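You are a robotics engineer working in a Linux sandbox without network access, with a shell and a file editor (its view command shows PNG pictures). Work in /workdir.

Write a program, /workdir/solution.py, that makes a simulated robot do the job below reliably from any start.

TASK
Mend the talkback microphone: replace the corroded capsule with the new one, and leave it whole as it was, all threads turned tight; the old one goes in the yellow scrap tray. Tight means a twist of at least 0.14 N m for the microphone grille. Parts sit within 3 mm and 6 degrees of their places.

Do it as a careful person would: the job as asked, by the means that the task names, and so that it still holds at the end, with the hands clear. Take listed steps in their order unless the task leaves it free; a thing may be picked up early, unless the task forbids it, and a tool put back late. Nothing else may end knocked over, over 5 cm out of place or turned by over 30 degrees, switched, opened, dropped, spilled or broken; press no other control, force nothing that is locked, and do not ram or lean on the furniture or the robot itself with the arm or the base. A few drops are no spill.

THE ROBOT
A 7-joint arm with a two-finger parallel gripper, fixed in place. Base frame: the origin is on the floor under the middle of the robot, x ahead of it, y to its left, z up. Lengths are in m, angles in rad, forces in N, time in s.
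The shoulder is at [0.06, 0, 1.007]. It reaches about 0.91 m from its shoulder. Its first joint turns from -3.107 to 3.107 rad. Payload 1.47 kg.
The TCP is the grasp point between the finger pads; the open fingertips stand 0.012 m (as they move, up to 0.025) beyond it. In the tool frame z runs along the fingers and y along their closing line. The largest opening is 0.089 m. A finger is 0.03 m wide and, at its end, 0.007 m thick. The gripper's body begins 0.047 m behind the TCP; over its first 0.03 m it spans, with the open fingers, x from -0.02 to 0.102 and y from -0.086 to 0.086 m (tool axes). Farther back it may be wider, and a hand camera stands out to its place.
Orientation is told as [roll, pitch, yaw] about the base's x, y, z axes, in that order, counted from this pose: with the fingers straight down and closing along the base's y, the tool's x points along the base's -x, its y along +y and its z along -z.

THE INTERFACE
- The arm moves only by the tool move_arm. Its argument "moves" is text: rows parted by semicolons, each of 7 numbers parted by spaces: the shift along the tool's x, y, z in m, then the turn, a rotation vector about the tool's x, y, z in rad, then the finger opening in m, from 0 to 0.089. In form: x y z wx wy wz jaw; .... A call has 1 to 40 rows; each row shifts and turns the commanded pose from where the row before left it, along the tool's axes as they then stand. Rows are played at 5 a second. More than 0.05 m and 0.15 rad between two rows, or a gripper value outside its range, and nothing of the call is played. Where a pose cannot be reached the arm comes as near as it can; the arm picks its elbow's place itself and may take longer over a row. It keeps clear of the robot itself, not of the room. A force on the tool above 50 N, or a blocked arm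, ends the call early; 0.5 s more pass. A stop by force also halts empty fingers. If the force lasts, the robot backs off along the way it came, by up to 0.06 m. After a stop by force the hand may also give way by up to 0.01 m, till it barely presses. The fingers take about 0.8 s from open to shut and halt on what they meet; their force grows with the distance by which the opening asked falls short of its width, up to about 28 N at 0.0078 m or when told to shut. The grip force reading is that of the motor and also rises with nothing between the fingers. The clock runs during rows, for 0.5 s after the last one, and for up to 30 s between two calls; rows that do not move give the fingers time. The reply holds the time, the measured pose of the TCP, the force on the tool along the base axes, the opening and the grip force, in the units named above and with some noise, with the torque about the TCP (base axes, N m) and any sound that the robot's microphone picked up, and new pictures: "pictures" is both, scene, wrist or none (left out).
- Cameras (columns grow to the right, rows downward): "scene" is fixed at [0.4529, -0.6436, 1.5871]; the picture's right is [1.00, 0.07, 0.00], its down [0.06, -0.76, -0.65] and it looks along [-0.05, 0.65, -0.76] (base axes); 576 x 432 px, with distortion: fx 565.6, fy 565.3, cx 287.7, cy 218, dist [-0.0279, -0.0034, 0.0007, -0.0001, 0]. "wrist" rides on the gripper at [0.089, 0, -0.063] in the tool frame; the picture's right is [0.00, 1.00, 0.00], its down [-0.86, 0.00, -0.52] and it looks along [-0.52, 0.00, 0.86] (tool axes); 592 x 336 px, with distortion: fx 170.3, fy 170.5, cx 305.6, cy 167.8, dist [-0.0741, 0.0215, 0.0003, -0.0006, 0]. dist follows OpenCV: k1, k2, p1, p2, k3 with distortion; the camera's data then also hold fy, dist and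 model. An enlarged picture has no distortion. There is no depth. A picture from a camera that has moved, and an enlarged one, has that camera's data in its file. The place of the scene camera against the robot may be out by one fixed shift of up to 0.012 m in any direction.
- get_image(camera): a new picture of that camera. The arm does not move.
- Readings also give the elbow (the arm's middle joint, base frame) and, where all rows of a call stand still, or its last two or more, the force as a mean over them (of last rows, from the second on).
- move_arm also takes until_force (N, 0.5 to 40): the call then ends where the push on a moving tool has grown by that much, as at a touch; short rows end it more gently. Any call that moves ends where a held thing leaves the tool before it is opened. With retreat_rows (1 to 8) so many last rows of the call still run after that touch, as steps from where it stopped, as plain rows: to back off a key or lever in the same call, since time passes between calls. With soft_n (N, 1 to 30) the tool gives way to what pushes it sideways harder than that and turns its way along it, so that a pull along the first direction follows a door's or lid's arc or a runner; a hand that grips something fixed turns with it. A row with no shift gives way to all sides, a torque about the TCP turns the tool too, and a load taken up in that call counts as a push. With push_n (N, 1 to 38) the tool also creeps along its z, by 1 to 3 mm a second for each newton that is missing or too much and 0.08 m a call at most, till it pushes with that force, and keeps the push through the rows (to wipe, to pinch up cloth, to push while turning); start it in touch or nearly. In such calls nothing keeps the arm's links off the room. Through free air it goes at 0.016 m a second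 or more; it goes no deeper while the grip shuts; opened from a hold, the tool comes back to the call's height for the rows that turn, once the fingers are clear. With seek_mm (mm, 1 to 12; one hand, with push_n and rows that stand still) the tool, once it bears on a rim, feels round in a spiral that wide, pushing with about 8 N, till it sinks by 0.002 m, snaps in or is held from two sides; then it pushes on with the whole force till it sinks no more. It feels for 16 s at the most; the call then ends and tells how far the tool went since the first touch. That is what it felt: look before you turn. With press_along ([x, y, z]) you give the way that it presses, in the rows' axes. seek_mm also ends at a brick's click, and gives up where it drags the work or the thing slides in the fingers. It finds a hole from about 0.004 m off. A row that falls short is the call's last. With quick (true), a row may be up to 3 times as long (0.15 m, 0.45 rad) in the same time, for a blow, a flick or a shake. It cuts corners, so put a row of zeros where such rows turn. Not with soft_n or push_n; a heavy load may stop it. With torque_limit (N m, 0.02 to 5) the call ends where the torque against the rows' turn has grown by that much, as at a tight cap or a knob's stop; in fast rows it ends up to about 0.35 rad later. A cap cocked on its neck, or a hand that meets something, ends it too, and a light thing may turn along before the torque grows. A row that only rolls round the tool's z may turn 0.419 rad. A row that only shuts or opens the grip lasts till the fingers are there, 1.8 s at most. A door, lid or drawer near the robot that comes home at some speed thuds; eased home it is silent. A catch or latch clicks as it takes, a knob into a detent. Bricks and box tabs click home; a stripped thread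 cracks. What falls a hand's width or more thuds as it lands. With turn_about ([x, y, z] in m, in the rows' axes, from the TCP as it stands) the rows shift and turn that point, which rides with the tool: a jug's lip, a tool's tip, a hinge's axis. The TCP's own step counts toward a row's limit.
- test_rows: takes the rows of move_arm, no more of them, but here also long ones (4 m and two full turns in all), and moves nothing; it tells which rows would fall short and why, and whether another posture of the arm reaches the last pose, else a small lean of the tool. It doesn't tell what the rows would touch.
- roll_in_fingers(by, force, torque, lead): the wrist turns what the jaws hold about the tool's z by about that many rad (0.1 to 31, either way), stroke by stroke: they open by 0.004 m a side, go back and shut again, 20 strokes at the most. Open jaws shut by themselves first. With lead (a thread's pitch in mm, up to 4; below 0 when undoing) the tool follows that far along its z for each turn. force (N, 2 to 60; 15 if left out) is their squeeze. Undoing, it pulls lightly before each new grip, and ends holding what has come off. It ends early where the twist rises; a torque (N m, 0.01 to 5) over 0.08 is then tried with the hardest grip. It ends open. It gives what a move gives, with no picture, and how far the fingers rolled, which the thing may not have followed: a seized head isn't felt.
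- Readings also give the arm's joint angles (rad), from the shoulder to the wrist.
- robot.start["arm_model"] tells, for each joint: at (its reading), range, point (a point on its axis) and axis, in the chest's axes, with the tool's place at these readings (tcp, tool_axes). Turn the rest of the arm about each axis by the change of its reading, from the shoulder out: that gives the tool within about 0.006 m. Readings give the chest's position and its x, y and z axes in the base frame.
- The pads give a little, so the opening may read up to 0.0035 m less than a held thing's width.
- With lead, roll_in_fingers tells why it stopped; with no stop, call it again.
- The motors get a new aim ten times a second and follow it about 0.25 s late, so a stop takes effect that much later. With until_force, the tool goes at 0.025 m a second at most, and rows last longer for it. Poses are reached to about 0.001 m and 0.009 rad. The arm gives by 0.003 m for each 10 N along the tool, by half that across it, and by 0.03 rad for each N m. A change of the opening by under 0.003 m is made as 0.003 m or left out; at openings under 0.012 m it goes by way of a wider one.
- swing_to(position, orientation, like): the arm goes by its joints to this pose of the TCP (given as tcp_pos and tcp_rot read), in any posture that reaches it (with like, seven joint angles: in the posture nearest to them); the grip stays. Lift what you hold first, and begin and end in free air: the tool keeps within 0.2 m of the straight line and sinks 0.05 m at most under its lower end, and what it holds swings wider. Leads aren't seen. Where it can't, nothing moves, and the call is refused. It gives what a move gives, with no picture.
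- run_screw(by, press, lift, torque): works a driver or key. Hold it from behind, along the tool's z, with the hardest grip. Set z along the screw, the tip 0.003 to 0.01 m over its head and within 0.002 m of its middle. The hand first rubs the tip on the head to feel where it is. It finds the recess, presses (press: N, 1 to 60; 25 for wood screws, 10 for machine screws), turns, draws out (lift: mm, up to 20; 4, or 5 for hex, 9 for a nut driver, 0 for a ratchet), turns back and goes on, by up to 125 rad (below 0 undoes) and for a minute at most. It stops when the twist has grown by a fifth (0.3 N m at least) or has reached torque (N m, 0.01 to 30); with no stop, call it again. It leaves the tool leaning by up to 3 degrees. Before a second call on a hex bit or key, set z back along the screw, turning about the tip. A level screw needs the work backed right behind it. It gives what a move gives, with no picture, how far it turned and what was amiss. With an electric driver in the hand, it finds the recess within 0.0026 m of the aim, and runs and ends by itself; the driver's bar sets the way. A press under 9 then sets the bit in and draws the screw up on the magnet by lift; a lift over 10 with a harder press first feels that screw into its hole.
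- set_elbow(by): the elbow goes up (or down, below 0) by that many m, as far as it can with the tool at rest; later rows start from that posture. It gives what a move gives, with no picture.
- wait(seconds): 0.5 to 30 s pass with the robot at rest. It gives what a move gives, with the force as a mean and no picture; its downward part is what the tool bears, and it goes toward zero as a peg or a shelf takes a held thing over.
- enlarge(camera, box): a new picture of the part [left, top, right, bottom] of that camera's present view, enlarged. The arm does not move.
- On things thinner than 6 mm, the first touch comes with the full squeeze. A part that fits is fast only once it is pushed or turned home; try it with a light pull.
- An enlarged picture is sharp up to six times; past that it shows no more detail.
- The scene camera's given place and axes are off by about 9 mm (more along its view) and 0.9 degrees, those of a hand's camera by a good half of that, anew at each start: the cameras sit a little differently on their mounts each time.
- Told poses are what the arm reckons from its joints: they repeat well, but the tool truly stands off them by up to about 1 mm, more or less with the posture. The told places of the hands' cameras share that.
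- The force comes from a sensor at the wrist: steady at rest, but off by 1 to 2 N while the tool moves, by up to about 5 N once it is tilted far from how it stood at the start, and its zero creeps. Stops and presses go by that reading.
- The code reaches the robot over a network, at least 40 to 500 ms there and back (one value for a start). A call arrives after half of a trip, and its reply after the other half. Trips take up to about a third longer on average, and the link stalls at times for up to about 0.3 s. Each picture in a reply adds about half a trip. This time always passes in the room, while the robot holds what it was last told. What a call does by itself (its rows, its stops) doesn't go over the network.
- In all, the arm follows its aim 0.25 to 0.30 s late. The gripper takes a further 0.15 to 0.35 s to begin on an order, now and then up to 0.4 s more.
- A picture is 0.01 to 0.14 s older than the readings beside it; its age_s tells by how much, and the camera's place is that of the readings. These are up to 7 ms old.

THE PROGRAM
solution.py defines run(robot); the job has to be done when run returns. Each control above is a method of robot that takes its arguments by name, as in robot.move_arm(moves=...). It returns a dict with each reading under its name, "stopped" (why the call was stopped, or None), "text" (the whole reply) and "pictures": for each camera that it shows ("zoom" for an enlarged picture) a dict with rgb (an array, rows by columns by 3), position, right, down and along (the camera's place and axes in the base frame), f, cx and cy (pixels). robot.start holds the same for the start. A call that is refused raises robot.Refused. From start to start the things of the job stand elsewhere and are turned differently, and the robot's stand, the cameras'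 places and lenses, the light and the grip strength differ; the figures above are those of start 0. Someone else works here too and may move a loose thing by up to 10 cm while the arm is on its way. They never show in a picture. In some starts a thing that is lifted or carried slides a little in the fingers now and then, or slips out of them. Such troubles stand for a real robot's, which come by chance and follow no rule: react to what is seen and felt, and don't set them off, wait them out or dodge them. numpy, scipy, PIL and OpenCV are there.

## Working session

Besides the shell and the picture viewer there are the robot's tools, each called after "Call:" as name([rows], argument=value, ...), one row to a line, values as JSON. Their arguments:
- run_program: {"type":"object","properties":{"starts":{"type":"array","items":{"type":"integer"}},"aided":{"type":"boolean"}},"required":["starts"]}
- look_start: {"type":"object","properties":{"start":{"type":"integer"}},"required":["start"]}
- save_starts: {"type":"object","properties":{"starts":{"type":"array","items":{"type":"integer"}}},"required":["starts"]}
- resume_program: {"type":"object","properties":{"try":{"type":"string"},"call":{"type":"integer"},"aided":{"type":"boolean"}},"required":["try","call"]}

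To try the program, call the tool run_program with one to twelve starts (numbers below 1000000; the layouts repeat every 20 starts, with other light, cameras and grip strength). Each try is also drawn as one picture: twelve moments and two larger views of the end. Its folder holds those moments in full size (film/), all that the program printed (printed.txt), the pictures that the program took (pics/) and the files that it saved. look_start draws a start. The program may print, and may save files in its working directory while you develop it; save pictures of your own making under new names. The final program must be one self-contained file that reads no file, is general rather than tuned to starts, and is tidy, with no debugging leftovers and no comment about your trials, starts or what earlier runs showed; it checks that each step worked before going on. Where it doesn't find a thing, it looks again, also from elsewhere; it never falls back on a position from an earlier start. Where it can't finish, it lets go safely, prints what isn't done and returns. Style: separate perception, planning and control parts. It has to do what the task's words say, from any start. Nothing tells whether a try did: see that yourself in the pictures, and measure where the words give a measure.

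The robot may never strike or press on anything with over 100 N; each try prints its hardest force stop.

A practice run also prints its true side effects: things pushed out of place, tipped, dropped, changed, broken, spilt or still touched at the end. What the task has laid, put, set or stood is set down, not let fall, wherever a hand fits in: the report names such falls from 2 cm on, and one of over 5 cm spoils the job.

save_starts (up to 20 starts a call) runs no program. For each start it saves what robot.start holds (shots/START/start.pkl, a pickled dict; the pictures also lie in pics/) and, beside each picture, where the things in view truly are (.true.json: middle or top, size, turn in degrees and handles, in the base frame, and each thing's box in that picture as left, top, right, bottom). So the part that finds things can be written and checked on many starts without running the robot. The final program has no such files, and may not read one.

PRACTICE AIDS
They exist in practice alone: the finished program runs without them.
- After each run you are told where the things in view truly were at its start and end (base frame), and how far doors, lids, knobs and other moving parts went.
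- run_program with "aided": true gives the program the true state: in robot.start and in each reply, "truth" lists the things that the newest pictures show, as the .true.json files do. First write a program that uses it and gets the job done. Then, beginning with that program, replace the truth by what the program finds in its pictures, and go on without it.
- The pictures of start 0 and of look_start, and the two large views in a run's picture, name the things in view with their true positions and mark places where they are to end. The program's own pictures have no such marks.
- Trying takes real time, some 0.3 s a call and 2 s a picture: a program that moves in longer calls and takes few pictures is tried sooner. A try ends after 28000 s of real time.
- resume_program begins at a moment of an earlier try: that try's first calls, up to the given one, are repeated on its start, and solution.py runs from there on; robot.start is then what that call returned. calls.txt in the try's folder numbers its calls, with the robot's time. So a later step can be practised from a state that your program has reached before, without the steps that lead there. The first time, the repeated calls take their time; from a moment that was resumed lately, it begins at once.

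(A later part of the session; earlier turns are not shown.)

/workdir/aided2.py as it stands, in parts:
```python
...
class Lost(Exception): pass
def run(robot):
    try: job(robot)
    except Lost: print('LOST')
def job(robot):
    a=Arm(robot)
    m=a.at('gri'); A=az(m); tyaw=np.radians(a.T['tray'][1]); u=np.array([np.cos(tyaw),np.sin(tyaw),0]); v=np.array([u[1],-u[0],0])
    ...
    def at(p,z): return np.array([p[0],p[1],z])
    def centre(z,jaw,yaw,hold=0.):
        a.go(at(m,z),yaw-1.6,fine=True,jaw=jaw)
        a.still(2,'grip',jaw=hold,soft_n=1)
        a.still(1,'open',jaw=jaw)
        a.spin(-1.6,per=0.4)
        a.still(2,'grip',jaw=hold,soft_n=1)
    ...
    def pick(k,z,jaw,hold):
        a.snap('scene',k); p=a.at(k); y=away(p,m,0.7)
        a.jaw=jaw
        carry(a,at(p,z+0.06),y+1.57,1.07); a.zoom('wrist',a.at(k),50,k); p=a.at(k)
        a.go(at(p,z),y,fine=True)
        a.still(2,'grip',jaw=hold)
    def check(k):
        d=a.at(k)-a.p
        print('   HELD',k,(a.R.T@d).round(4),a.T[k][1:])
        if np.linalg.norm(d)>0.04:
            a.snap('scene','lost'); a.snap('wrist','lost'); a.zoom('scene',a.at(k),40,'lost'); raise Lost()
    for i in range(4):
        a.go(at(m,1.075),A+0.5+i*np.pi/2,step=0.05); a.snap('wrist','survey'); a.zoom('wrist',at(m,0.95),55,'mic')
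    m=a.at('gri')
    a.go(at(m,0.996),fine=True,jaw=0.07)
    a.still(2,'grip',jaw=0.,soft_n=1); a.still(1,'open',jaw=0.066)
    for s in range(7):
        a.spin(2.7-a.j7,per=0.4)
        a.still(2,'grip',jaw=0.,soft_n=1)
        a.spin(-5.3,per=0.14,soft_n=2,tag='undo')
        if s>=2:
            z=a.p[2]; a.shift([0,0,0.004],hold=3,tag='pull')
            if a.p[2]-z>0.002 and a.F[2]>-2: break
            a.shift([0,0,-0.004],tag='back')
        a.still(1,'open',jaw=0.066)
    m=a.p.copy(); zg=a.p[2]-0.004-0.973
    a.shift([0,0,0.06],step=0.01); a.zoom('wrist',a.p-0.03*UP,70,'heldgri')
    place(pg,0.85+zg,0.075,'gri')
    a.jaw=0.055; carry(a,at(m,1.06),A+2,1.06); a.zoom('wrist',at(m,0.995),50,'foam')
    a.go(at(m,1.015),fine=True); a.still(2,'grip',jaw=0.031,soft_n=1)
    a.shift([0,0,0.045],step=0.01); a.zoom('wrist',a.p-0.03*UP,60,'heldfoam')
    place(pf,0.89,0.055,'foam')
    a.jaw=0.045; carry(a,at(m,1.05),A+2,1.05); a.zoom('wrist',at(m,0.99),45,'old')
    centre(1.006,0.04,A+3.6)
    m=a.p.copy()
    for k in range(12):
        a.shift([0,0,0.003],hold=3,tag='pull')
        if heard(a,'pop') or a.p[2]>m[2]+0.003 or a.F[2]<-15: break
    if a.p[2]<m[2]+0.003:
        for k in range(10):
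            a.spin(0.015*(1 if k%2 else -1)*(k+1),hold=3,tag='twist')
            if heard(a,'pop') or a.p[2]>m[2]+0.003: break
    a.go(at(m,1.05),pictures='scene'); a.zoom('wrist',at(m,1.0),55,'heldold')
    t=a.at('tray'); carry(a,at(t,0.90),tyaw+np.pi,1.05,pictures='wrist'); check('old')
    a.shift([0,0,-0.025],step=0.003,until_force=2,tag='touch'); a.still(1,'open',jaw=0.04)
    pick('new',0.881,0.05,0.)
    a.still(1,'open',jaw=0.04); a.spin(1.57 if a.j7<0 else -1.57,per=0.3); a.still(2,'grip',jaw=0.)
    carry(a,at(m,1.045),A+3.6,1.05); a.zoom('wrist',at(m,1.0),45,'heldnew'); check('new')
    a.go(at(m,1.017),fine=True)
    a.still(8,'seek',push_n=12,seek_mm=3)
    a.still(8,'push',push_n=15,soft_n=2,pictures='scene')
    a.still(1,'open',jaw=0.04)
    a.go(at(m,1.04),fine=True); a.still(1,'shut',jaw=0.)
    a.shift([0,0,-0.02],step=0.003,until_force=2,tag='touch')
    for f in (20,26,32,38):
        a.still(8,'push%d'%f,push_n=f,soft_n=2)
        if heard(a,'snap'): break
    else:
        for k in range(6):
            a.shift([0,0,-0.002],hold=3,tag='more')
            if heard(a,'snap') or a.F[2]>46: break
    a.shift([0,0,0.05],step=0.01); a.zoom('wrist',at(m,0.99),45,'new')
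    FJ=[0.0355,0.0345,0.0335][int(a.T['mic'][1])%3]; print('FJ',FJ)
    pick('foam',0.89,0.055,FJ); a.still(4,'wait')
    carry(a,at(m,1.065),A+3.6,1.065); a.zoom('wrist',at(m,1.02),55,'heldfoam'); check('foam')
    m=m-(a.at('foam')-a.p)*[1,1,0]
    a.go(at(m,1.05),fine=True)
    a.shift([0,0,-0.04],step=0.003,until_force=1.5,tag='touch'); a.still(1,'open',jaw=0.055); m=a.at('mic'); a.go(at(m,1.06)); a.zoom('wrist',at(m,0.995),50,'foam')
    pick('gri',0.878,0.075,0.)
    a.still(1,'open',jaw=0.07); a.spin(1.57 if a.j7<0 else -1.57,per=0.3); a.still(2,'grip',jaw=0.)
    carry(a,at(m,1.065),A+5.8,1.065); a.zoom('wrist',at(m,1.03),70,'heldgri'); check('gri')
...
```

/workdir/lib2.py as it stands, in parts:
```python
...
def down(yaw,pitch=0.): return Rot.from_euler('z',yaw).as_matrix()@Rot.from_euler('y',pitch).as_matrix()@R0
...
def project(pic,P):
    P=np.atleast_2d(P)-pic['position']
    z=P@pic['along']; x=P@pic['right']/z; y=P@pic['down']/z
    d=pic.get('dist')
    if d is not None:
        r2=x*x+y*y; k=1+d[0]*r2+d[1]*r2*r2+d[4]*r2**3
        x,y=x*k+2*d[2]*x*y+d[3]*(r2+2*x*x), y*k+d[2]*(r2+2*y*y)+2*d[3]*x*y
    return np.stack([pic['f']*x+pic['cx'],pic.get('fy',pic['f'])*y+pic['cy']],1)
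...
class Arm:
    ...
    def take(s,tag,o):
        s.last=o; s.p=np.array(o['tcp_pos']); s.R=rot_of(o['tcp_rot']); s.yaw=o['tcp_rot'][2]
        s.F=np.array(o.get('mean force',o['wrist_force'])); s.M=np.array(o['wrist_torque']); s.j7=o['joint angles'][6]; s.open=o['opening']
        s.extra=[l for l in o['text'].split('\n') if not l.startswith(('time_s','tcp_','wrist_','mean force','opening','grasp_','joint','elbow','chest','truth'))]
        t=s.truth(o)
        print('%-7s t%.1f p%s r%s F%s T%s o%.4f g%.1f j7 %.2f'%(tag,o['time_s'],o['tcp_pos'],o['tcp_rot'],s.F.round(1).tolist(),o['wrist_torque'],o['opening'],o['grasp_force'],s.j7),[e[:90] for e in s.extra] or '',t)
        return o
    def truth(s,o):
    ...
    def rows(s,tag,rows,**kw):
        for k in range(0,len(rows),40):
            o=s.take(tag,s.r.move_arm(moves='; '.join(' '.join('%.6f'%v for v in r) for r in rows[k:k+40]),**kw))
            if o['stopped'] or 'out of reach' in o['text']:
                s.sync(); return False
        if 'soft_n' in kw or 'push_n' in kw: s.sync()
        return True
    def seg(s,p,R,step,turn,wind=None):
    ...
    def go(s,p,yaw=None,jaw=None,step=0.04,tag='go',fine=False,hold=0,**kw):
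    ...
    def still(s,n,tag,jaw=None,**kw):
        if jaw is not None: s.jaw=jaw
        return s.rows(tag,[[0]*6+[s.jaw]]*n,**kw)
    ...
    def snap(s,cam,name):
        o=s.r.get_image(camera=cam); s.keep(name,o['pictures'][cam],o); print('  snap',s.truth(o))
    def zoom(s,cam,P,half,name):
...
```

```bash
cd /workdir; cat > dev/p0_head.py <<'EOF'
"""Mends the talkback microphone.

The grille is unscrewed and the foam liner lifted off, the corroded capsule goes into the scrap
tray, the new capsule is pressed home, and liner and grille go back on, the grille turned tight.

The file has four parts: the things, perception, planning and control; the job is at its end.
Lengths are in m, angles in rad, forces in N, all in the robot's base frame unless noted.
"""
from collections import namedtuple

import cv2
import numpy as np
from scipy.spatial.transform import Rotation

X, Y, UP = np.eye(3)


def unit(vector):
    return vector / np.maximum(np.linalg.norm(vector, axis=-1, keepdims=True), 1e-12)


def turn(vector):
    """The matrix of a rotation vector."""
    return Rotation.from_rotvec(vector).as_matrix()


def wrap(angle):
    return (angle + np.pi) % (2 * np.pi) - np.pi


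def heading(angle):
    return np.array([np.cos(angle), np.sin(angle), 0.0])


def bearing(vector):
    return np.arctan2(vector[1], vector[0])


def at_height(point, height):
    return np.array([point[0], point[1], height])


def level_distance(a, b):
    return np.linalg.norm((np.asarray(a) - b)[..., :2], axis=-1)


def grid(half, step):
    """Level offsets that fill a disc."""
    line = np.arange(-round(half / step), round(half / step) + 1) * step
    points = np.stack(np.meshgrid(line, line, [0.0]), -1).reshape(-1, 3)
    return points[np.linalg.norm(points, axis=1) <= half + 1e-9]


class Pose(namedtuple("Pose", "point axes")):
    """A frame: its origin, and its axes as the columns of a matrix."""

    @property
    def axis(self):
        return self.axes[:, 2]

    @property
    def lean(self):
        return np.arccos(np.clip(self.axis[2], -1, 1))

    def place(self, points):
        return self.point + np.asarray(points) @ self.axes.T

    def local(self, points):
        return (np.asarray(points) - self.point) @ self.axes

    def carry(self, other):
        """Where a pose that is given in this frame stands."""
        return Pose(self.place(other.point), self.axes @ other.axes)

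    def inverse(self):
        return Pose(-self.point @ self.axes, self.axes.T)

    def shifted(self, offset):
        return Pose(self.point + offset, self.axes)


def upright(point):
    return Pose(np.array(point, float), np.eye(3))

EOF
cat > dev/p1_things.py <<'EOF'

# ---------------------------------------------------------------------------------------------
# The things
# ---------------------------------------------------------------------------------------------

# Colours as tints: brightness, redness and yellowness against those of the bench's wood.
# Chrome mirrors the bench.
WOOD = CHROME = (0.0, 0.0, 0.0)
TEAL = (-0.15, -1.45, -0.60)
BLACK = (-0.64, -0.42, -0.45)
ORANGE = (-0.14, 0.88, 0.50)
MESH = (-0.10, -0.50, -0.55)
YELLOW = (-0.11, 0.06, 1.20)
GOLD = (0.00, -0.05, 0.70)
RUST = (-0.50, 1.30, 0.35)
TARNISH = (-0.15, 0.00, -0.10)


class Solid:
    """A solid of revolution about z. Its profile runs from foot to top in rows of radius (mm),
    height (mm) and the colour of the band that follows."""

    SECTORS = 72

    def __init__(self, profile):
        self.profile = profile
        knots, colours = [], []
        for (r0, z0, colour), (r1, z1, _) in zip(profile, profile[1:]):
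            pieces = int(np.ceil(np.hypot(r1 - r0, z1 - z0) / 2.5))
            knots += [(r0 + (r1 - r0) * i / pieces, z0 + (z1 - z0) * i / pieces) for i in range(pieces)]
            colours += [colour] * pieces
        self.knots = np.array(knots + [profile[-1][:2]]) / 1000
        self.colours = np.array(colours)
        self.radius, self.height = self.knots.max(0)
        angles = np.arange(self.SECTORS) * 2 * np.pi / self.SECTORS
        self.corners = self._sweep(self.knots, angles)
        middles = angles + np.pi / self.SECTORS
        self.rims = self._sweep(self.knots, middles)
        self.faces = (self.rims[1:] + self.rims[:-1]) / 2
        self.normals = self._sweep(unit(np.diff(self.knots, axis=0)[:, ::-1] * [1, -1]), middles)

    @staticmethod
    def _sweep(knots, angles):
        r, z = knots[:, :1], knots[:, 1:]
        return np.stack(np.broadcast_arrays(r * np.cos(angles), r * np.sin(angles), z), -1)

    def contains(self, points, skin=0.0):
        """Which points lie deeper than skin inside; a skin below 0 swells the solid."""
        z = points[..., 2]
        girth = np.interp(z, self.knots[1:-1, 1], self.knots[1:-1, 0])
        return (z > skin) & (z < self.height - skin) & (np.hypot(points[..., 0], points[..., 1]) < girth - skin)

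    def blocks(self, starts, directions, skin=0.0004):
        """Which rays run through the solid."""
        steps = np.arange(0.002, 1.5 * np.hypot(self.height, 2 * self.radius), 0.002)
        return self.contains(starts[:, None] + directions[:, None] * steps[:, None], skin).any(1)

    def edges(self, eye):
        """The outline and the colour borders seen from eye, in the solid's frame: points, their
        tangents, a point on the inner side of each, and the inner and the outer colour."""
        seen = np.einsum("kjc,kjc->kj", self.normals, eye - self.faces) > 0
        colour = np.broadcast_to(self.colours[:, None], self.faces.shape)
        around = np.roll(self.corners, -1, 1) - self.corners
        rims = (self.rims[1:-1], around[1:-1], lambda a: a[:-1], lambda a: a[1:])
        seams = ((self.corners[1:] + self.corners[:-1]) / 2, np.diff(self.corners, axis=0),
                 lambda a: np.roll(a, 1, 1), lambda a: a)
        found = []
        for points, tangents, one, other in (rims, seams):
            border = one(seen) & other(seen) & (one(colour) != other(colour)).any(-1)
            for inner, outer, pick in ((one, other, border | one(seen) & ~other(seen)),
                                       (other, one, other(seen) & ~one(seen))):
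                beyond = np.where(border[pick][:, None], outer(colour)[pick], WOOD)
                inside = inner(self.faces)[pick] - 0.002 * inner(self.normals)[pick] * ~border[pick][:, None]
                found.append((points[pick], tangents[pick], inside, inner(colour)[pick], beyond, border[pick]))
        points, tangents, inside, inner, outer, border = (np.concatenate(a) for a in zip(*found))
        sight = unit(eye - points)
        keep = (np.linalg.norm(inner - outer, axis=1) > 0.3) & (np.linalg.norm(np.cross(unit(tangents), sight), axis=1) > 0.3)
        keep &= ~self.blocks(points, sight) & (border | ~self.blocks(points, -sight))
        return points[keep], tangents[keep], inside[keep], inner[keep], outer[keep]


def capsule_profile(side, face):
    return [(0, 0, BLACK), (12.5, 0, BLACK), (12.5, 5.5, side), (12.5, 25, BLACK), (12.5, 30, BLACK),
            (9.8, 30, face), (0, 30, face)]


STAND = Solid([(0, 0, TEAL), (58, 0, TEAL), (58, 5, TEAL), (10, 22, TEAL), (10, 55, TEAL), (20, 85, TEAL),
               (24.5, 105, TEAL), (24.5, 118, TEAL), (21, 118, GOLD), (21, 125, GOLD), (0, 125, GOLD)])
GRILLE = Solid([(0, 0, BLACK), (22, 0, CHROME), (24.5, 0, CHROME), (24.5, 8, MESH), (26, 20, CHROME), (26.3, 23, MESH), (27, 30, MESH),
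                (26, 38, MESH), (23, 45, MESH), (17, 51, MESH), (9, 55, MESH), (0, 56, MESH)])
LINER = Solid([(0, 0, ORANGE), (18.5, 0, ORANGE), (18.5, 32, ORANGE), (15.5, 38, ORANGE), (0, 38, ORANGE)])
NEW = Solid(capsule_profile(CHROME, GOLD))
OLD = Solid(capsule_profile(RUST, TARNISH))

EOF
cat > dev/p2_see.py <<'EOF'

# ---------------------------------------------------------------------------------------------
# Perception
# ---------------------------------------------------------------------------------------------

TINT = np.array([[1 / 6, 1 / 6, 1 / 6], [3, -3, 0], [0, 1.5, -1.5]], np.float32)


def fingertip(opening):
    """How far the fingertips stand beyond the TCP."""
    return 0.025 - 0.013 * (opening / 0.089) ** 2


class Camera:
    """What is learnt about a camera: the error of its mount and how the bench's wood looks in it."""

    def __init__(self):
        self.mount = upright((0, 0, 0))
        self.wood = None


class View:
    """A picture, the camera that took it and, in `hidden`, the pixels that are of no use."""

    def __init__(self, picture, camera):
        self.camera = camera
        self.rgb = np.asarray(picture["rgb"], np.float32)
        self.told = Pose(np.array(picture["position"], float),
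                         np.array([picture[key] for key in ("right", "down", "along")], float).T)
        self.focal = np.array([picture["f"], picture.get("fy") or picture["f"]])
        self.centre = np.array([picture["cx"], picture["cy"]])
        self.lens = np.zeros(5) if picture.get("dist") is None else np.array(picture["dist"], float)
        self.size = np.array(self.rgb.shape[1::-1])
        self.hidden = np.zeros(self.rgb.shape[:2], np.uint8)
        self._tints = {}

    @property
    def eye(self):
        return self.told.carry(self.camera.mount)

    def project(self, points, eye=None):
        """The pixels of points; those behind the camera fall far outside the picture."""
        local = (eye or self.eye).local(points)
        x, y = np.moveaxis(local[..., :2] / np.maximum(local[..., 2:], 1e-4), -1, 0)
        k1, k2, p1, p2, k3 = self.lens
        rr = np.minimum(x * x + y * y, 6.0)
        scale = 1 + rr * (k1 + rr * (k2 + rr * k3))
        bent = np.stack([x * scale + 2 * p1 * x * y + p2 * (rr + 2 * x * x),
                         y * scale + 2 * p2 * x * y + p1 * (rr + 2 * y * y)], -1)
        return np.where(local[..., 2:] > 1e-4, np.clip(bent * self.focal + self.centre, -1e4, 1e4), -1e4)

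    def on_level(self, pixels, height):
        """Where the rays of pixels meet a level plane; far off where they do not."""
        matrix = np.array([[self.focal[0], 0, self.centre[0]], [0, self.focal[1], self.centre[1]], [0, 0, 1]])
        flat = cv2.undistortPoints(np.array(pixels, float).reshape(-1, 1, 2), matrix, self.lens)[:, 0]
        rays = np.c_[flat, np.ones(len(flat))] @ self.eye.axes.T
        return self.eye.point + rays * ((height - self.eye.point[2]) / np.minimum(rays[:, 2:], -1e-3))

    def scale(self, point):
        """Pixels per m at a point."""
        return self.focal[0] / max(self.eye.local(point)[2], 0.02)

    def tints(self, blur=0.7):
        blur = max(0.7, round(blur * 2) / 2)
        key = (blur, *self.camera.wood)
        if key not in self._tints:
            ratio = (cv2.GaussianBlur(self.rgb, (0, 0), blur) + 4) / (self.camera.wood + 4)
            self._tints[key] = (np.log(ratio) @ TINT.T).astype(np.float32)
        return self._tints[key]

    def shows(self, pixels):
        """Which pixels lie in the picture and are not hidden."""
        inside = ((pixels >= 1) & (pixels <= self.size - 2)).all(-1)
        return inside & (sample(self.hidden, pixels, cv2.INTER_NEAREST) == 0)

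    def hide(self, points, margin=0.001):
        """Hides what lies behind the hull of the points."""
        points = np.reshape(points, (-1, 3))
        points = points[self.eye.local(points)[:, 2] > 0.01]
        if len(points) >= 3:
            hull = cv2.convexHull(self.project(points).round().astype(np.int32))
            cv2.fillConvexPoly(self.hidden, hull, 1)
            cv2.polylines(self.hidden, [hull], True, 1, 1 + int(2 * margin * self.scale(points.mean(0))))

    def hide_fingers(self, tool, opening):
        tip, pad = fingertip(opening), opening / 2
        for side in (-1, 1):
            for front, back, thick in ((tip, tip - 0.02, 0.007), (tip - 0.014, -0.045, 0.016)):
                self.hide(tool.place([(x, side * y, z) for x in (-0.015, 0.015) for y in (pad, pad + thick)
                                      for z in (front, back)]))


def sample(image, pixels, method=cv2.INTER_LINEAR):
    flat = np.reshape(pixels, (-1, 2)).astype(np.float32)
    padded = np.zeros((len(flat) // 1024 + 1, 1024, 2), np.float32)
    padded.reshape(-1, 2)[:len(flat)] = flat
    values = cv2.remap(image, padded, None, method, borderMode=cv2.BORDER_REPLICATE)
    return values.reshape(-1, *image.shape[2:])[:len(flat)].reshape(*np.shape(pixels)[:-1], *image.shape[2:])


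Outline = namedtuple("Outline", "points pixels normals inner outer")


def outline(solid, pose, view):
    """The edges of a solid in a view; the normals point from the inner colour to the outer."""
    points, tangents, inside, inner, outer = solid.edges(pose.local(view.eye.point))
    pixels = view.project(pose.place(points))
    along = unit(view.project(pose.place(points + 0.01 * tangents)) - pixels)
    normals = along[:, ::-1] * [1, -1]
    normals *= np.sign(np.sum(normals * (pixels - view.project(pose.place(inside))), 1))[:, None]
    return Outline(points, pixels, normals, inner, outer)


def contrast(inner_tints, outer_tints, expected):
    """How much of the expected step in colour is there: 1 for all of it."""
    return np.sum((inner_tints - outer_tints) * expected, -1) / np.sum(expected ** 2, -1)


def find_edges(solid, pose, view, reach):
    """Looks for each edge of the solid within reach of where it should be. Gives the outline,
    how far off each edge was found (in pixels), and a weight for it."""
    edge = outline(solid, pose, view)
    if not len(edge.points):
        return edge, np.zeros(0), np.zeros(0)
    scale = view.scale(pose.place(edge.points).mean(0))
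    step = max(0.5, reach * scale / 20)
    gap = max(2, round(0.0007 * scale / step))
    count = int(np.ceil(reach * scale / step)) + 1
    offsets = np.arange(-count - gap, count + gap + 1) * step
    probes = edge.pixels[:, None] + edge.normals[:, None] * offsets[:, None]
    tints, usable = sample(view.tints(0.0004 * scale), probes), view.shows(probes)
    strength = contrast(tints[:, :-2 * gap], tints[:, 2 * gap:], (edge.inner - edge.outer)[:, None])
    strength *= usable[:, :-2 * gap] & usable[:, 2 * gap:]
    offsets = offsets[gap:-gap]
    best = 1 + np.argmax((np.minimum(strength, 0.6 + 0.4 * strength) * (1 - 0.5 * (offsets / offsets[-1]) ** 2))[:, 1:-1], 1)
    before, peak, after = (strength[np.arange(len(best)), best + i] for i in (-1, 0, 1))
    shift = np.clip((before - after) / np.minimum(2 * (before + after - 2 * peak), -1e-6), -1, 1)
    weight = np.clip((peak - 0.15) / 0.35, 0, 1) * (before > 0) * (after > 0)
    shown = usable[:, count] & usable[:, count + 2 * gap]
    return Outline(*(a[shown] for a in edge)), (offsets[best] + shift * step)[shown], weight[shown]


Fit = namedtuple("Fit", "pose match edges")


def align(solid, pose, views, slack, frame=np.eye(3), reach=0.004, mount_slack=None):
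    """Fits a solid to its edges in the views. The slack tells how far it may be expected to shift
    along and turn about the frame's axes. With mount_slack the camera's mount is fitted too."""
    camera = views[0].camera
    mount = camera.mount
    slack = np.r_[slack, np.zeros(6) if mount_slack is None else mount_slack]
    free = np.flatnonzero(slack)
    pivot = pose.place(UP * solid.height / 2)

    def unpack(values):
        change = np.zeros(12)
        change[free] = values * slack[free]
        axes = turn(frame @ change[3:6]) @ pose.axes
        moved = Pose(pivot + frame @ change[:3] - axes[:, 2] * solid.height / 2, axes)
        return moved, mount.carry(Pose(change[6:9], turn(change[9:])))

    def misses(values):
        moved, tried = unpack(values)
        return np.concatenate([
            (np.sum((view.project(moved.place(edge.points), view.told.carry(tried)) - edge.pixels) * edge.normals, 1)
             - offsets) / view.scale(pivot) for view, (edge, offsets, _) in zip(views, found)])

    values = np.zeros(len(free))
    for span in np.maximum(reach * 0.6 ** np.arange(6), 0.001):
        moved, camera.mount = unpack(values)
        found = [find_edges(solid, moved, view, span) for view in views]
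        weight = np.concatenate([weights for _, _, weights in found])
        if len(weight) < 12:
            return Fit(pose, 0.0, 0)
        for _ in range(4):
            miss = misses(values)
            slope = np.stack([(misses(values + 0.01 * step) - miss) / 0.01 for step in np.eye(len(free))], 1)
            trust = weight / (1 + (miss / (0.25 * span)) ** 2) ** 2 / 0.001 ** 2
            values -= np.linalg.solve(slope.T @ (slope * trust[:, None]) + np.eye(len(free)),
                                      slope.T @ (trust * miss) + values)
    moved, camera.mount = unpack(values)
    return Fit(moved, np.mean(weight * (np.abs(misses(values)) < 0.0007)), len(weight))

EOF
cat > dev/common.py <<'EOF'
import sys,glob,pickle,json,os
D=os.path.dirname(os.path.abspath(__file__))
for f in sorted(glob.glob(D+'/p[0-9]_*.py')): exec(compile(open(f).read(),f,'exec'))
np.set_printoptions(precision=4,suppress=True,linewidth=170)
KEYS={'talkback microphone':'mic','microphone grille':'gri','foam liner':'foam','new capsule':'new','corroded capsule':'old','yellow scrap tray':'tray'}
R0=np.diag([-1.,1.,-1.])
def tr(d): return {KEYS[x['name']]:np.array(x.get('centre',x.get('top'))) for x in d['truth'] if x['name'] in KEYS}
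def load(f,cam):
    d=pickle.load(open(f,'rb')); v=View(d['pic'],cam); v.tool=Pose(np.array(d['tcp']),Rotation.from_euler('xyz',d['rot']).as_matrix()@R0); v.opening=d['opening']; v.truth=tr(d); v.name=f.split('/')[-1][:-4]
    return v
def woodref(views,m):
    a=np.arange(60)*2*np.pi/60
    P=np.concatenate([np.stack([m[0]+r*np.cos(a),m[1]+r*np.sin(a),np.full(60,0.85)],1) for r in (0.075,0.09,0.105)])
    return np.median(np.concatenate([sample(v.rgb,v.project(P))[v.shows(v.project(P))] for v in views]),0)
def draw(v,items,k=1,crop=None,mask=True):
    im=v.rgb[:,:,::-1].astype(np.uint8).copy()
    if mask:
        cs,_=cv2.findContours(v.hidden,cv2.RETR_LIST,cv2.CHAIN_APPROX_NONE); cv2.drawContours(im,cs,-1,(255,0,255),1)
    im=cv2.resize(im,None,fx=k,fy=k,interpolation=cv2.INTER_CUBIC)
    for s,p in items:
        e=outline(s,p,v)
        for q in (e.pixels+0.5)*k-0.5: cv2.circle(im,tuple((q*16).round().astype(int)),14,(0,255,0),-1,cv2.LINE_AA,4)
    if crop: im=im[crop[1]*k:crop[3]*k,crop[0]*k:crop[2]*k]
    return im
def sheet(ims,cols,out):
    h=max(i.shape[0] for i in ims); w=max(i.shape[1] for i in ims); rows=(len(ims)+cols-1)//cols
    S=np.zeros((rows*h,cols*w,3),np.uint8)
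    for k,im in enumerate(ims): S[k//cols*h:k//cols*h+im.shape[0],k%cols*w:k%cols*w+im.shape[1]]=im
    cv2.imwrite(out,S)
EOF
cat > dev/t1.py <<'EOF'
from common import *
ims=[]
for run in sorted(glob.glob('runs/014_*')):
    cam=Camera()
    sv=[load(f,cam) for f in sorted(glob.glob(run+'/*survey.pkl'))]; zs=[load(f,cam) for f in sorted(glob.glob(run+'/*_mic.pkl'))]
    m=sv[0].truth['mic']; cam.wood=woodref(sv,m)
    for v in zs+sv: v.hide_fingers(v.tool,v.opening)
    MIC=Solid(STAND.profile[:8]+[(r,z+118,c) for r,z,c in GRILLE.profile[2:]])
    f=align(MIC,upright(at_height(m,0.85)),zs,[0.01,0.01,0,0,0,0],reach=0.008,mount_slack=[0.005]*3+[0.01]*3)
    print(run,f.pose.point-at_height(m,0.85),f.match,f.edges,cam.mount.point,Rotation.from_matrix(cam.mount.axes).as_rotvec())
    if '42' in run: ims+=[draw(v,[(MIC,f.pose)],2,(140,0,460,336)) for v in zs[:2]]+[draw(sv[0],[(MIC,f.pose)],2,(140,0,460,336))]
sheet(ims,3,'tmp/s1.png')
EOF
time python dev/t1.py
```

```text
runs/014_start106 [ 0.001  -0.0011  0.    ] 0.5920178171107996 846 [0.0033 0.0044 0.0055] [-0.0013  0.0074  0.003 ]
runs/014_start129 [-0.0004  0.0006  0.    ] 0.6397344336833737 847 [0.0071 0.0057 0.0005] [0.0157 0.0059 0.0007]
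runs/014_start21 [-0.     -0.0004  0.    ] 0.6177011141263777 871 [0.0027 0.0021 0.0057] [0.0093 0.0033 0.0005]
runs/014_start42 [-0.0012  0.0013  0.    ] 0.5592094556334264 917 [-0.0021 -0.0022  0.0027] [-0.0001  0.0006  0.0013]
runs/014_start64 [ 0.0008 -0.0005  0.    ] 0.6489190348445859 844 [0.0034 0.0045 0.004 ] [-0.0001 -0.0047 -0.0043]
runs/014_start85 [0.0006 0.0008 0.    ] 0.6569543497307699 874 [0.0037 0.0006 0.003 ] [ 0.003  -0.0073 -0.0058]
real	0m2.632s
user	0m2.324s
sys	0m0.251s
```

View /workdir/tmp/s1.png

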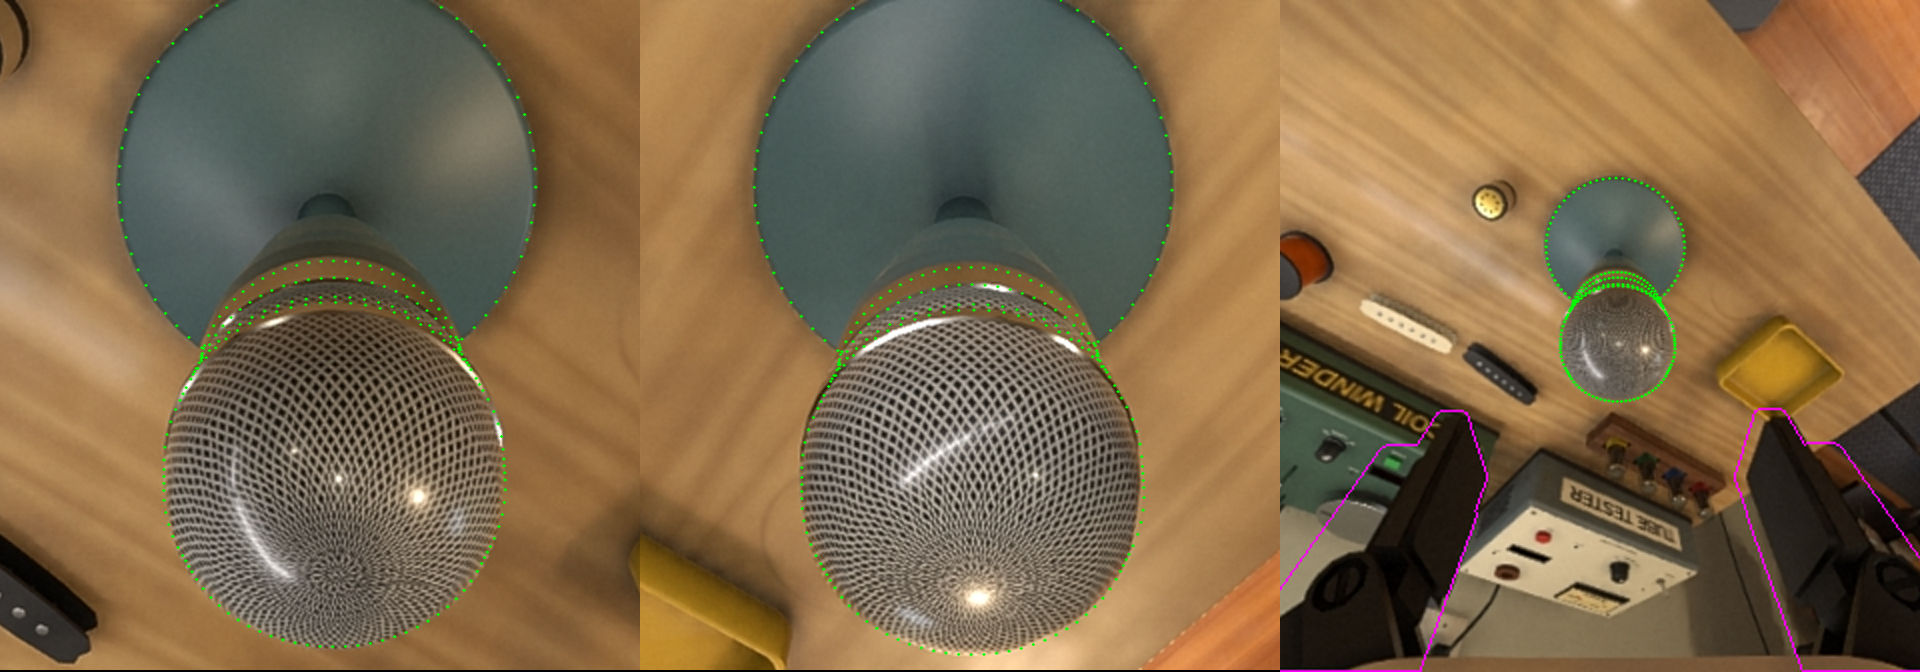

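```bash
cd /workdir; python - <<'EOF'
s=open('aided2.py').read()
s=s.replace("def run(robot):\n    try: job(robot)\n    except Lost: print('LOST')",
"""def run(robot):
    import sys
    sys.stdout=open('log.txt','w',buffering=1)
    try: job(robot)
    except Lost: print('LOST')""")
s=s.replace("    def check(k):","""    def side(name):
        if A>-0.5: return
        a.jaw=0.089
        d=np.array([np.cos(A),np.sin(A),0]); p=at(m,1.045)-0.07*d
        a.go(at(m,1.075),A); a.go(at(p,1.075),A)
        best=max((down(A,s*1.03) for s in (-1,1)),key=lambda R:R[:,2]@d)
        a.rows('side',a.seg(at(p,1.075),best,0.03,0.13)+a.seg(p,best,0.02,0.13)+[[0]*6+[a.jaw]]*2)
        a.zoom('wrist',at(m,0.985),48,'side'+name)
        if name=='gri':
            a.zoom('wrist',at(m,0.93),115,'sideall'); a.zoom('scene',a.p-0.08*a.R[:,2],95,'hand')
        a.rows('side',a.seg(at(p,1.075),best,0.02,0.13)+a.seg(at(p,1.075),down(A),0.03,0.13))
    def check(k):""")
s=s.replace("a.snap('scene','lost'); a.snap('wrist','lost'); a.zoom('scene',a.at(k),40,'lost'); raise Lost()",
"""a.take('w',robot.wait(seconds=3)); a.go(at(a.p,1.07),jaw=0.089); a.snap('scene','lost'); a.snap('wrist','lost')
            q=a.at(k)
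            if q[2]>0.8:
                carry(a,at(q,1.0),A,1.07); a.snap('wrist','lost'); a.zoom('wrist',a.at(k),40,'lost')
            raise Lost()""")
s=s.replace("a.zoom('wrist',at(m,0.95),55,'mic')\n    m=a.at('gri')","a.zoom('wrist',at(m,0.93),64,'mic'); a.zoom('scene',a.p+0.08*UP,95,'hand')\n    side('gri'); a.go(at(m,1.075),A+4)\n    m=a.at('gri')")
s=s.replace("    a.jaw=0.055; carry(a,at(m,1.06),A+2,1.06)","    carry(a,at(m,1.07),A,1.07); side('foam')\n    a.jaw=0.055; carry(a,at(m,1.06),A+2,1.06)")
s=s.replace("    a.jaw=0.045; carry(a,at(m,1.05),A+2,1.05)","    carry(a,at(m,1.07),A,1.07); side('old')\n    a.jaw=0.045; carry(a,at(m,1.05),A+2,1.05)")
s=s.replace("    pick('new',0.881,0.05,0.)","    carry(a,at(m,1.07),A,1.07); side('bare')\n    pick('new',0.878,0.05,0.)")
s=s.replace("centre(1.006,0.04,A+3.6)","centre(1.002,0.04,A+3.6)")
s=s.replace("a.go(at(m,1.05),pictures='scene'); a.zoom('wrist',at(m,1.0),55,'heldold')","a.go(at(m,1.03),step=0.005); a.zoom('wrist',at(m,1.0),55,'heldold')")
s=s.replace("carry(a,at(t,0.90),tyaw+np.pi,1.05,pictures='wrist')","carry(a,at(t,0.915),tyaw+np.pi,1.03,step=0.02,pictures='wrist')").replace("a.shift([0,0,-0.025],step=0.003,until_force=2,tag='touch'); a.still(1,'open',jaw=0.04)","a.shift([0,0,-0.045],step=0.003,until_force=2,tag='touch'); a.still(1,'open',jaw=0.04)")
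s=s.replace("a.go(at(m,1.017),fine=True)","a.go(at(m,0.986+a.p[2]-a.at('new')[2]+0.015),fine=True)")
s=s.replace("FJ=[0.0355,0.0345,0.0335][int(a.T['mic'][1])%3]","FJ=0.035")
s=s.replace("a.zoom('wrist',a.at(k),50,k); p=a.at(k)\n","""a.zoom('wrist',a.at(k),50,k)
        for i in range(5):
            if np.linalg.norm(a.at(k)-p)<0.003: break
            print('MOVED',k,p,a.at(k)); p=a.at(k); a.go(at(p,z+0.06)); a.zoom('wrist',a.at(k),50,k)
        p=a.at(k)
""")
open('aided3.py','w').write(s)
EOF
cat lib2.py aided3.py > solution.py; python -c "import ast;ast.parse(open('solution.py').read())"; python - <<'EOF'
import json,glob,numpy as np
for s in range(20):
    t=json.load(open(glob.glob(f'/workdir/shots/{s}/pics/*scene.true.json')[0]))
    t=t if isinstance(t,list) else t.get('things',t)
    d={x['name']:x.get('centre',x.get('middle',x.get('top'))) for x in t}
    m=d.get('talkback microphone'); print(s,m,d.get('new capsule'),d.get('yellow scrap tray'),m and round(np.arctan2(m[1],m[0]-0.06),2))
EOF
```

```text
0 [0.45, -0.223, 0.916] [0.552, -0.311, 0.865] [0.615, -0.134, 0.854] -0.52
1 [0.562, -0.339, 0.916] [0.461, -0.407, 0.865] [0.686, -0.205, 0.854] -0.59
2 [0.508, -0.321, 0.916] [0.453, -0.406, 0.865] [0.651, -0.169, 0.854] -0.62
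3 [0.644, -0.215, 0.916] [0.529, -0.323, 0.865] [0.721, -0.099, 0.854] -0.35
4 [0.555, -0.341, 0.916] [0.383, -0.482, 0.865] [0.615, -0.205, 0.862] -0.6
5 [0.631, -0.194, 0.916] [0.434, -0.194, 0.865] [0.721, -0.028, 0.854] -0.33
6 [0.452, -0.214, 0.916] [0.314, -0.371, 0.865] [0.58, -0.099, 0.862] -0.5
7 [0.551, -0.23, 0.916] [0.513, -0.387, 0.865] [0.686, -0.134, 0.854] -0.44
8 [0.56, -0.326, 0.916] [0.445, -0.4, 0.865] [0.686, -0.205, 0.854] -0.58
9 [0.615, -0.195, 0.916] [0.58, -0.297, 0.865] [0.686, -0.063, 0.854] -0.34
10 [0.532, -0.352, 0.916] [0.496, -0.179, 0.865] [0.651, -0.169, 0.854] -0.64
11 [0.484, -0.211, 0.916] [0.321, -0.413, 0.865] [0.615, -0.134, 0.854] -0.46
12 [0.301, -0.38, 0.916] [0.299, -0.186, 0.865] [0.401, -0.231, 0.854] -1.01
13 [0.485, -0.333, 0.916] [0.417, -0.538, 0.865] [0.615, -0.205, 0.854] -0.66
14 [0.585, -0.204, 0.916] [0.435, -0.314, 0.865] [0.721, -0.099, 0.854] -0.37
15 [0.523, -0.26, 0.916] [0.387, -0.223, 0.865] [0.615, -0.134, 0.854] -0.51
16 [0.593, -0.221, 0.916] [0.731, -0.194, 0.865] [0.757, -0.063, 0.854] -0.39
17 [0.578, -0.169, 0.916] [0.553, -0.329, 0.865] [0.721, -0.099, 0.854] -0.32
18 [0.469, -0.283, 0.916] [0.323, -0.369, 0.865] [0.615, -0.205, 0.854] -0.61
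19 [0.451, -0.166, 0.916] [0.403, -0.254, 0.865] [0.615, -0.063, 0.854] -0.4
```

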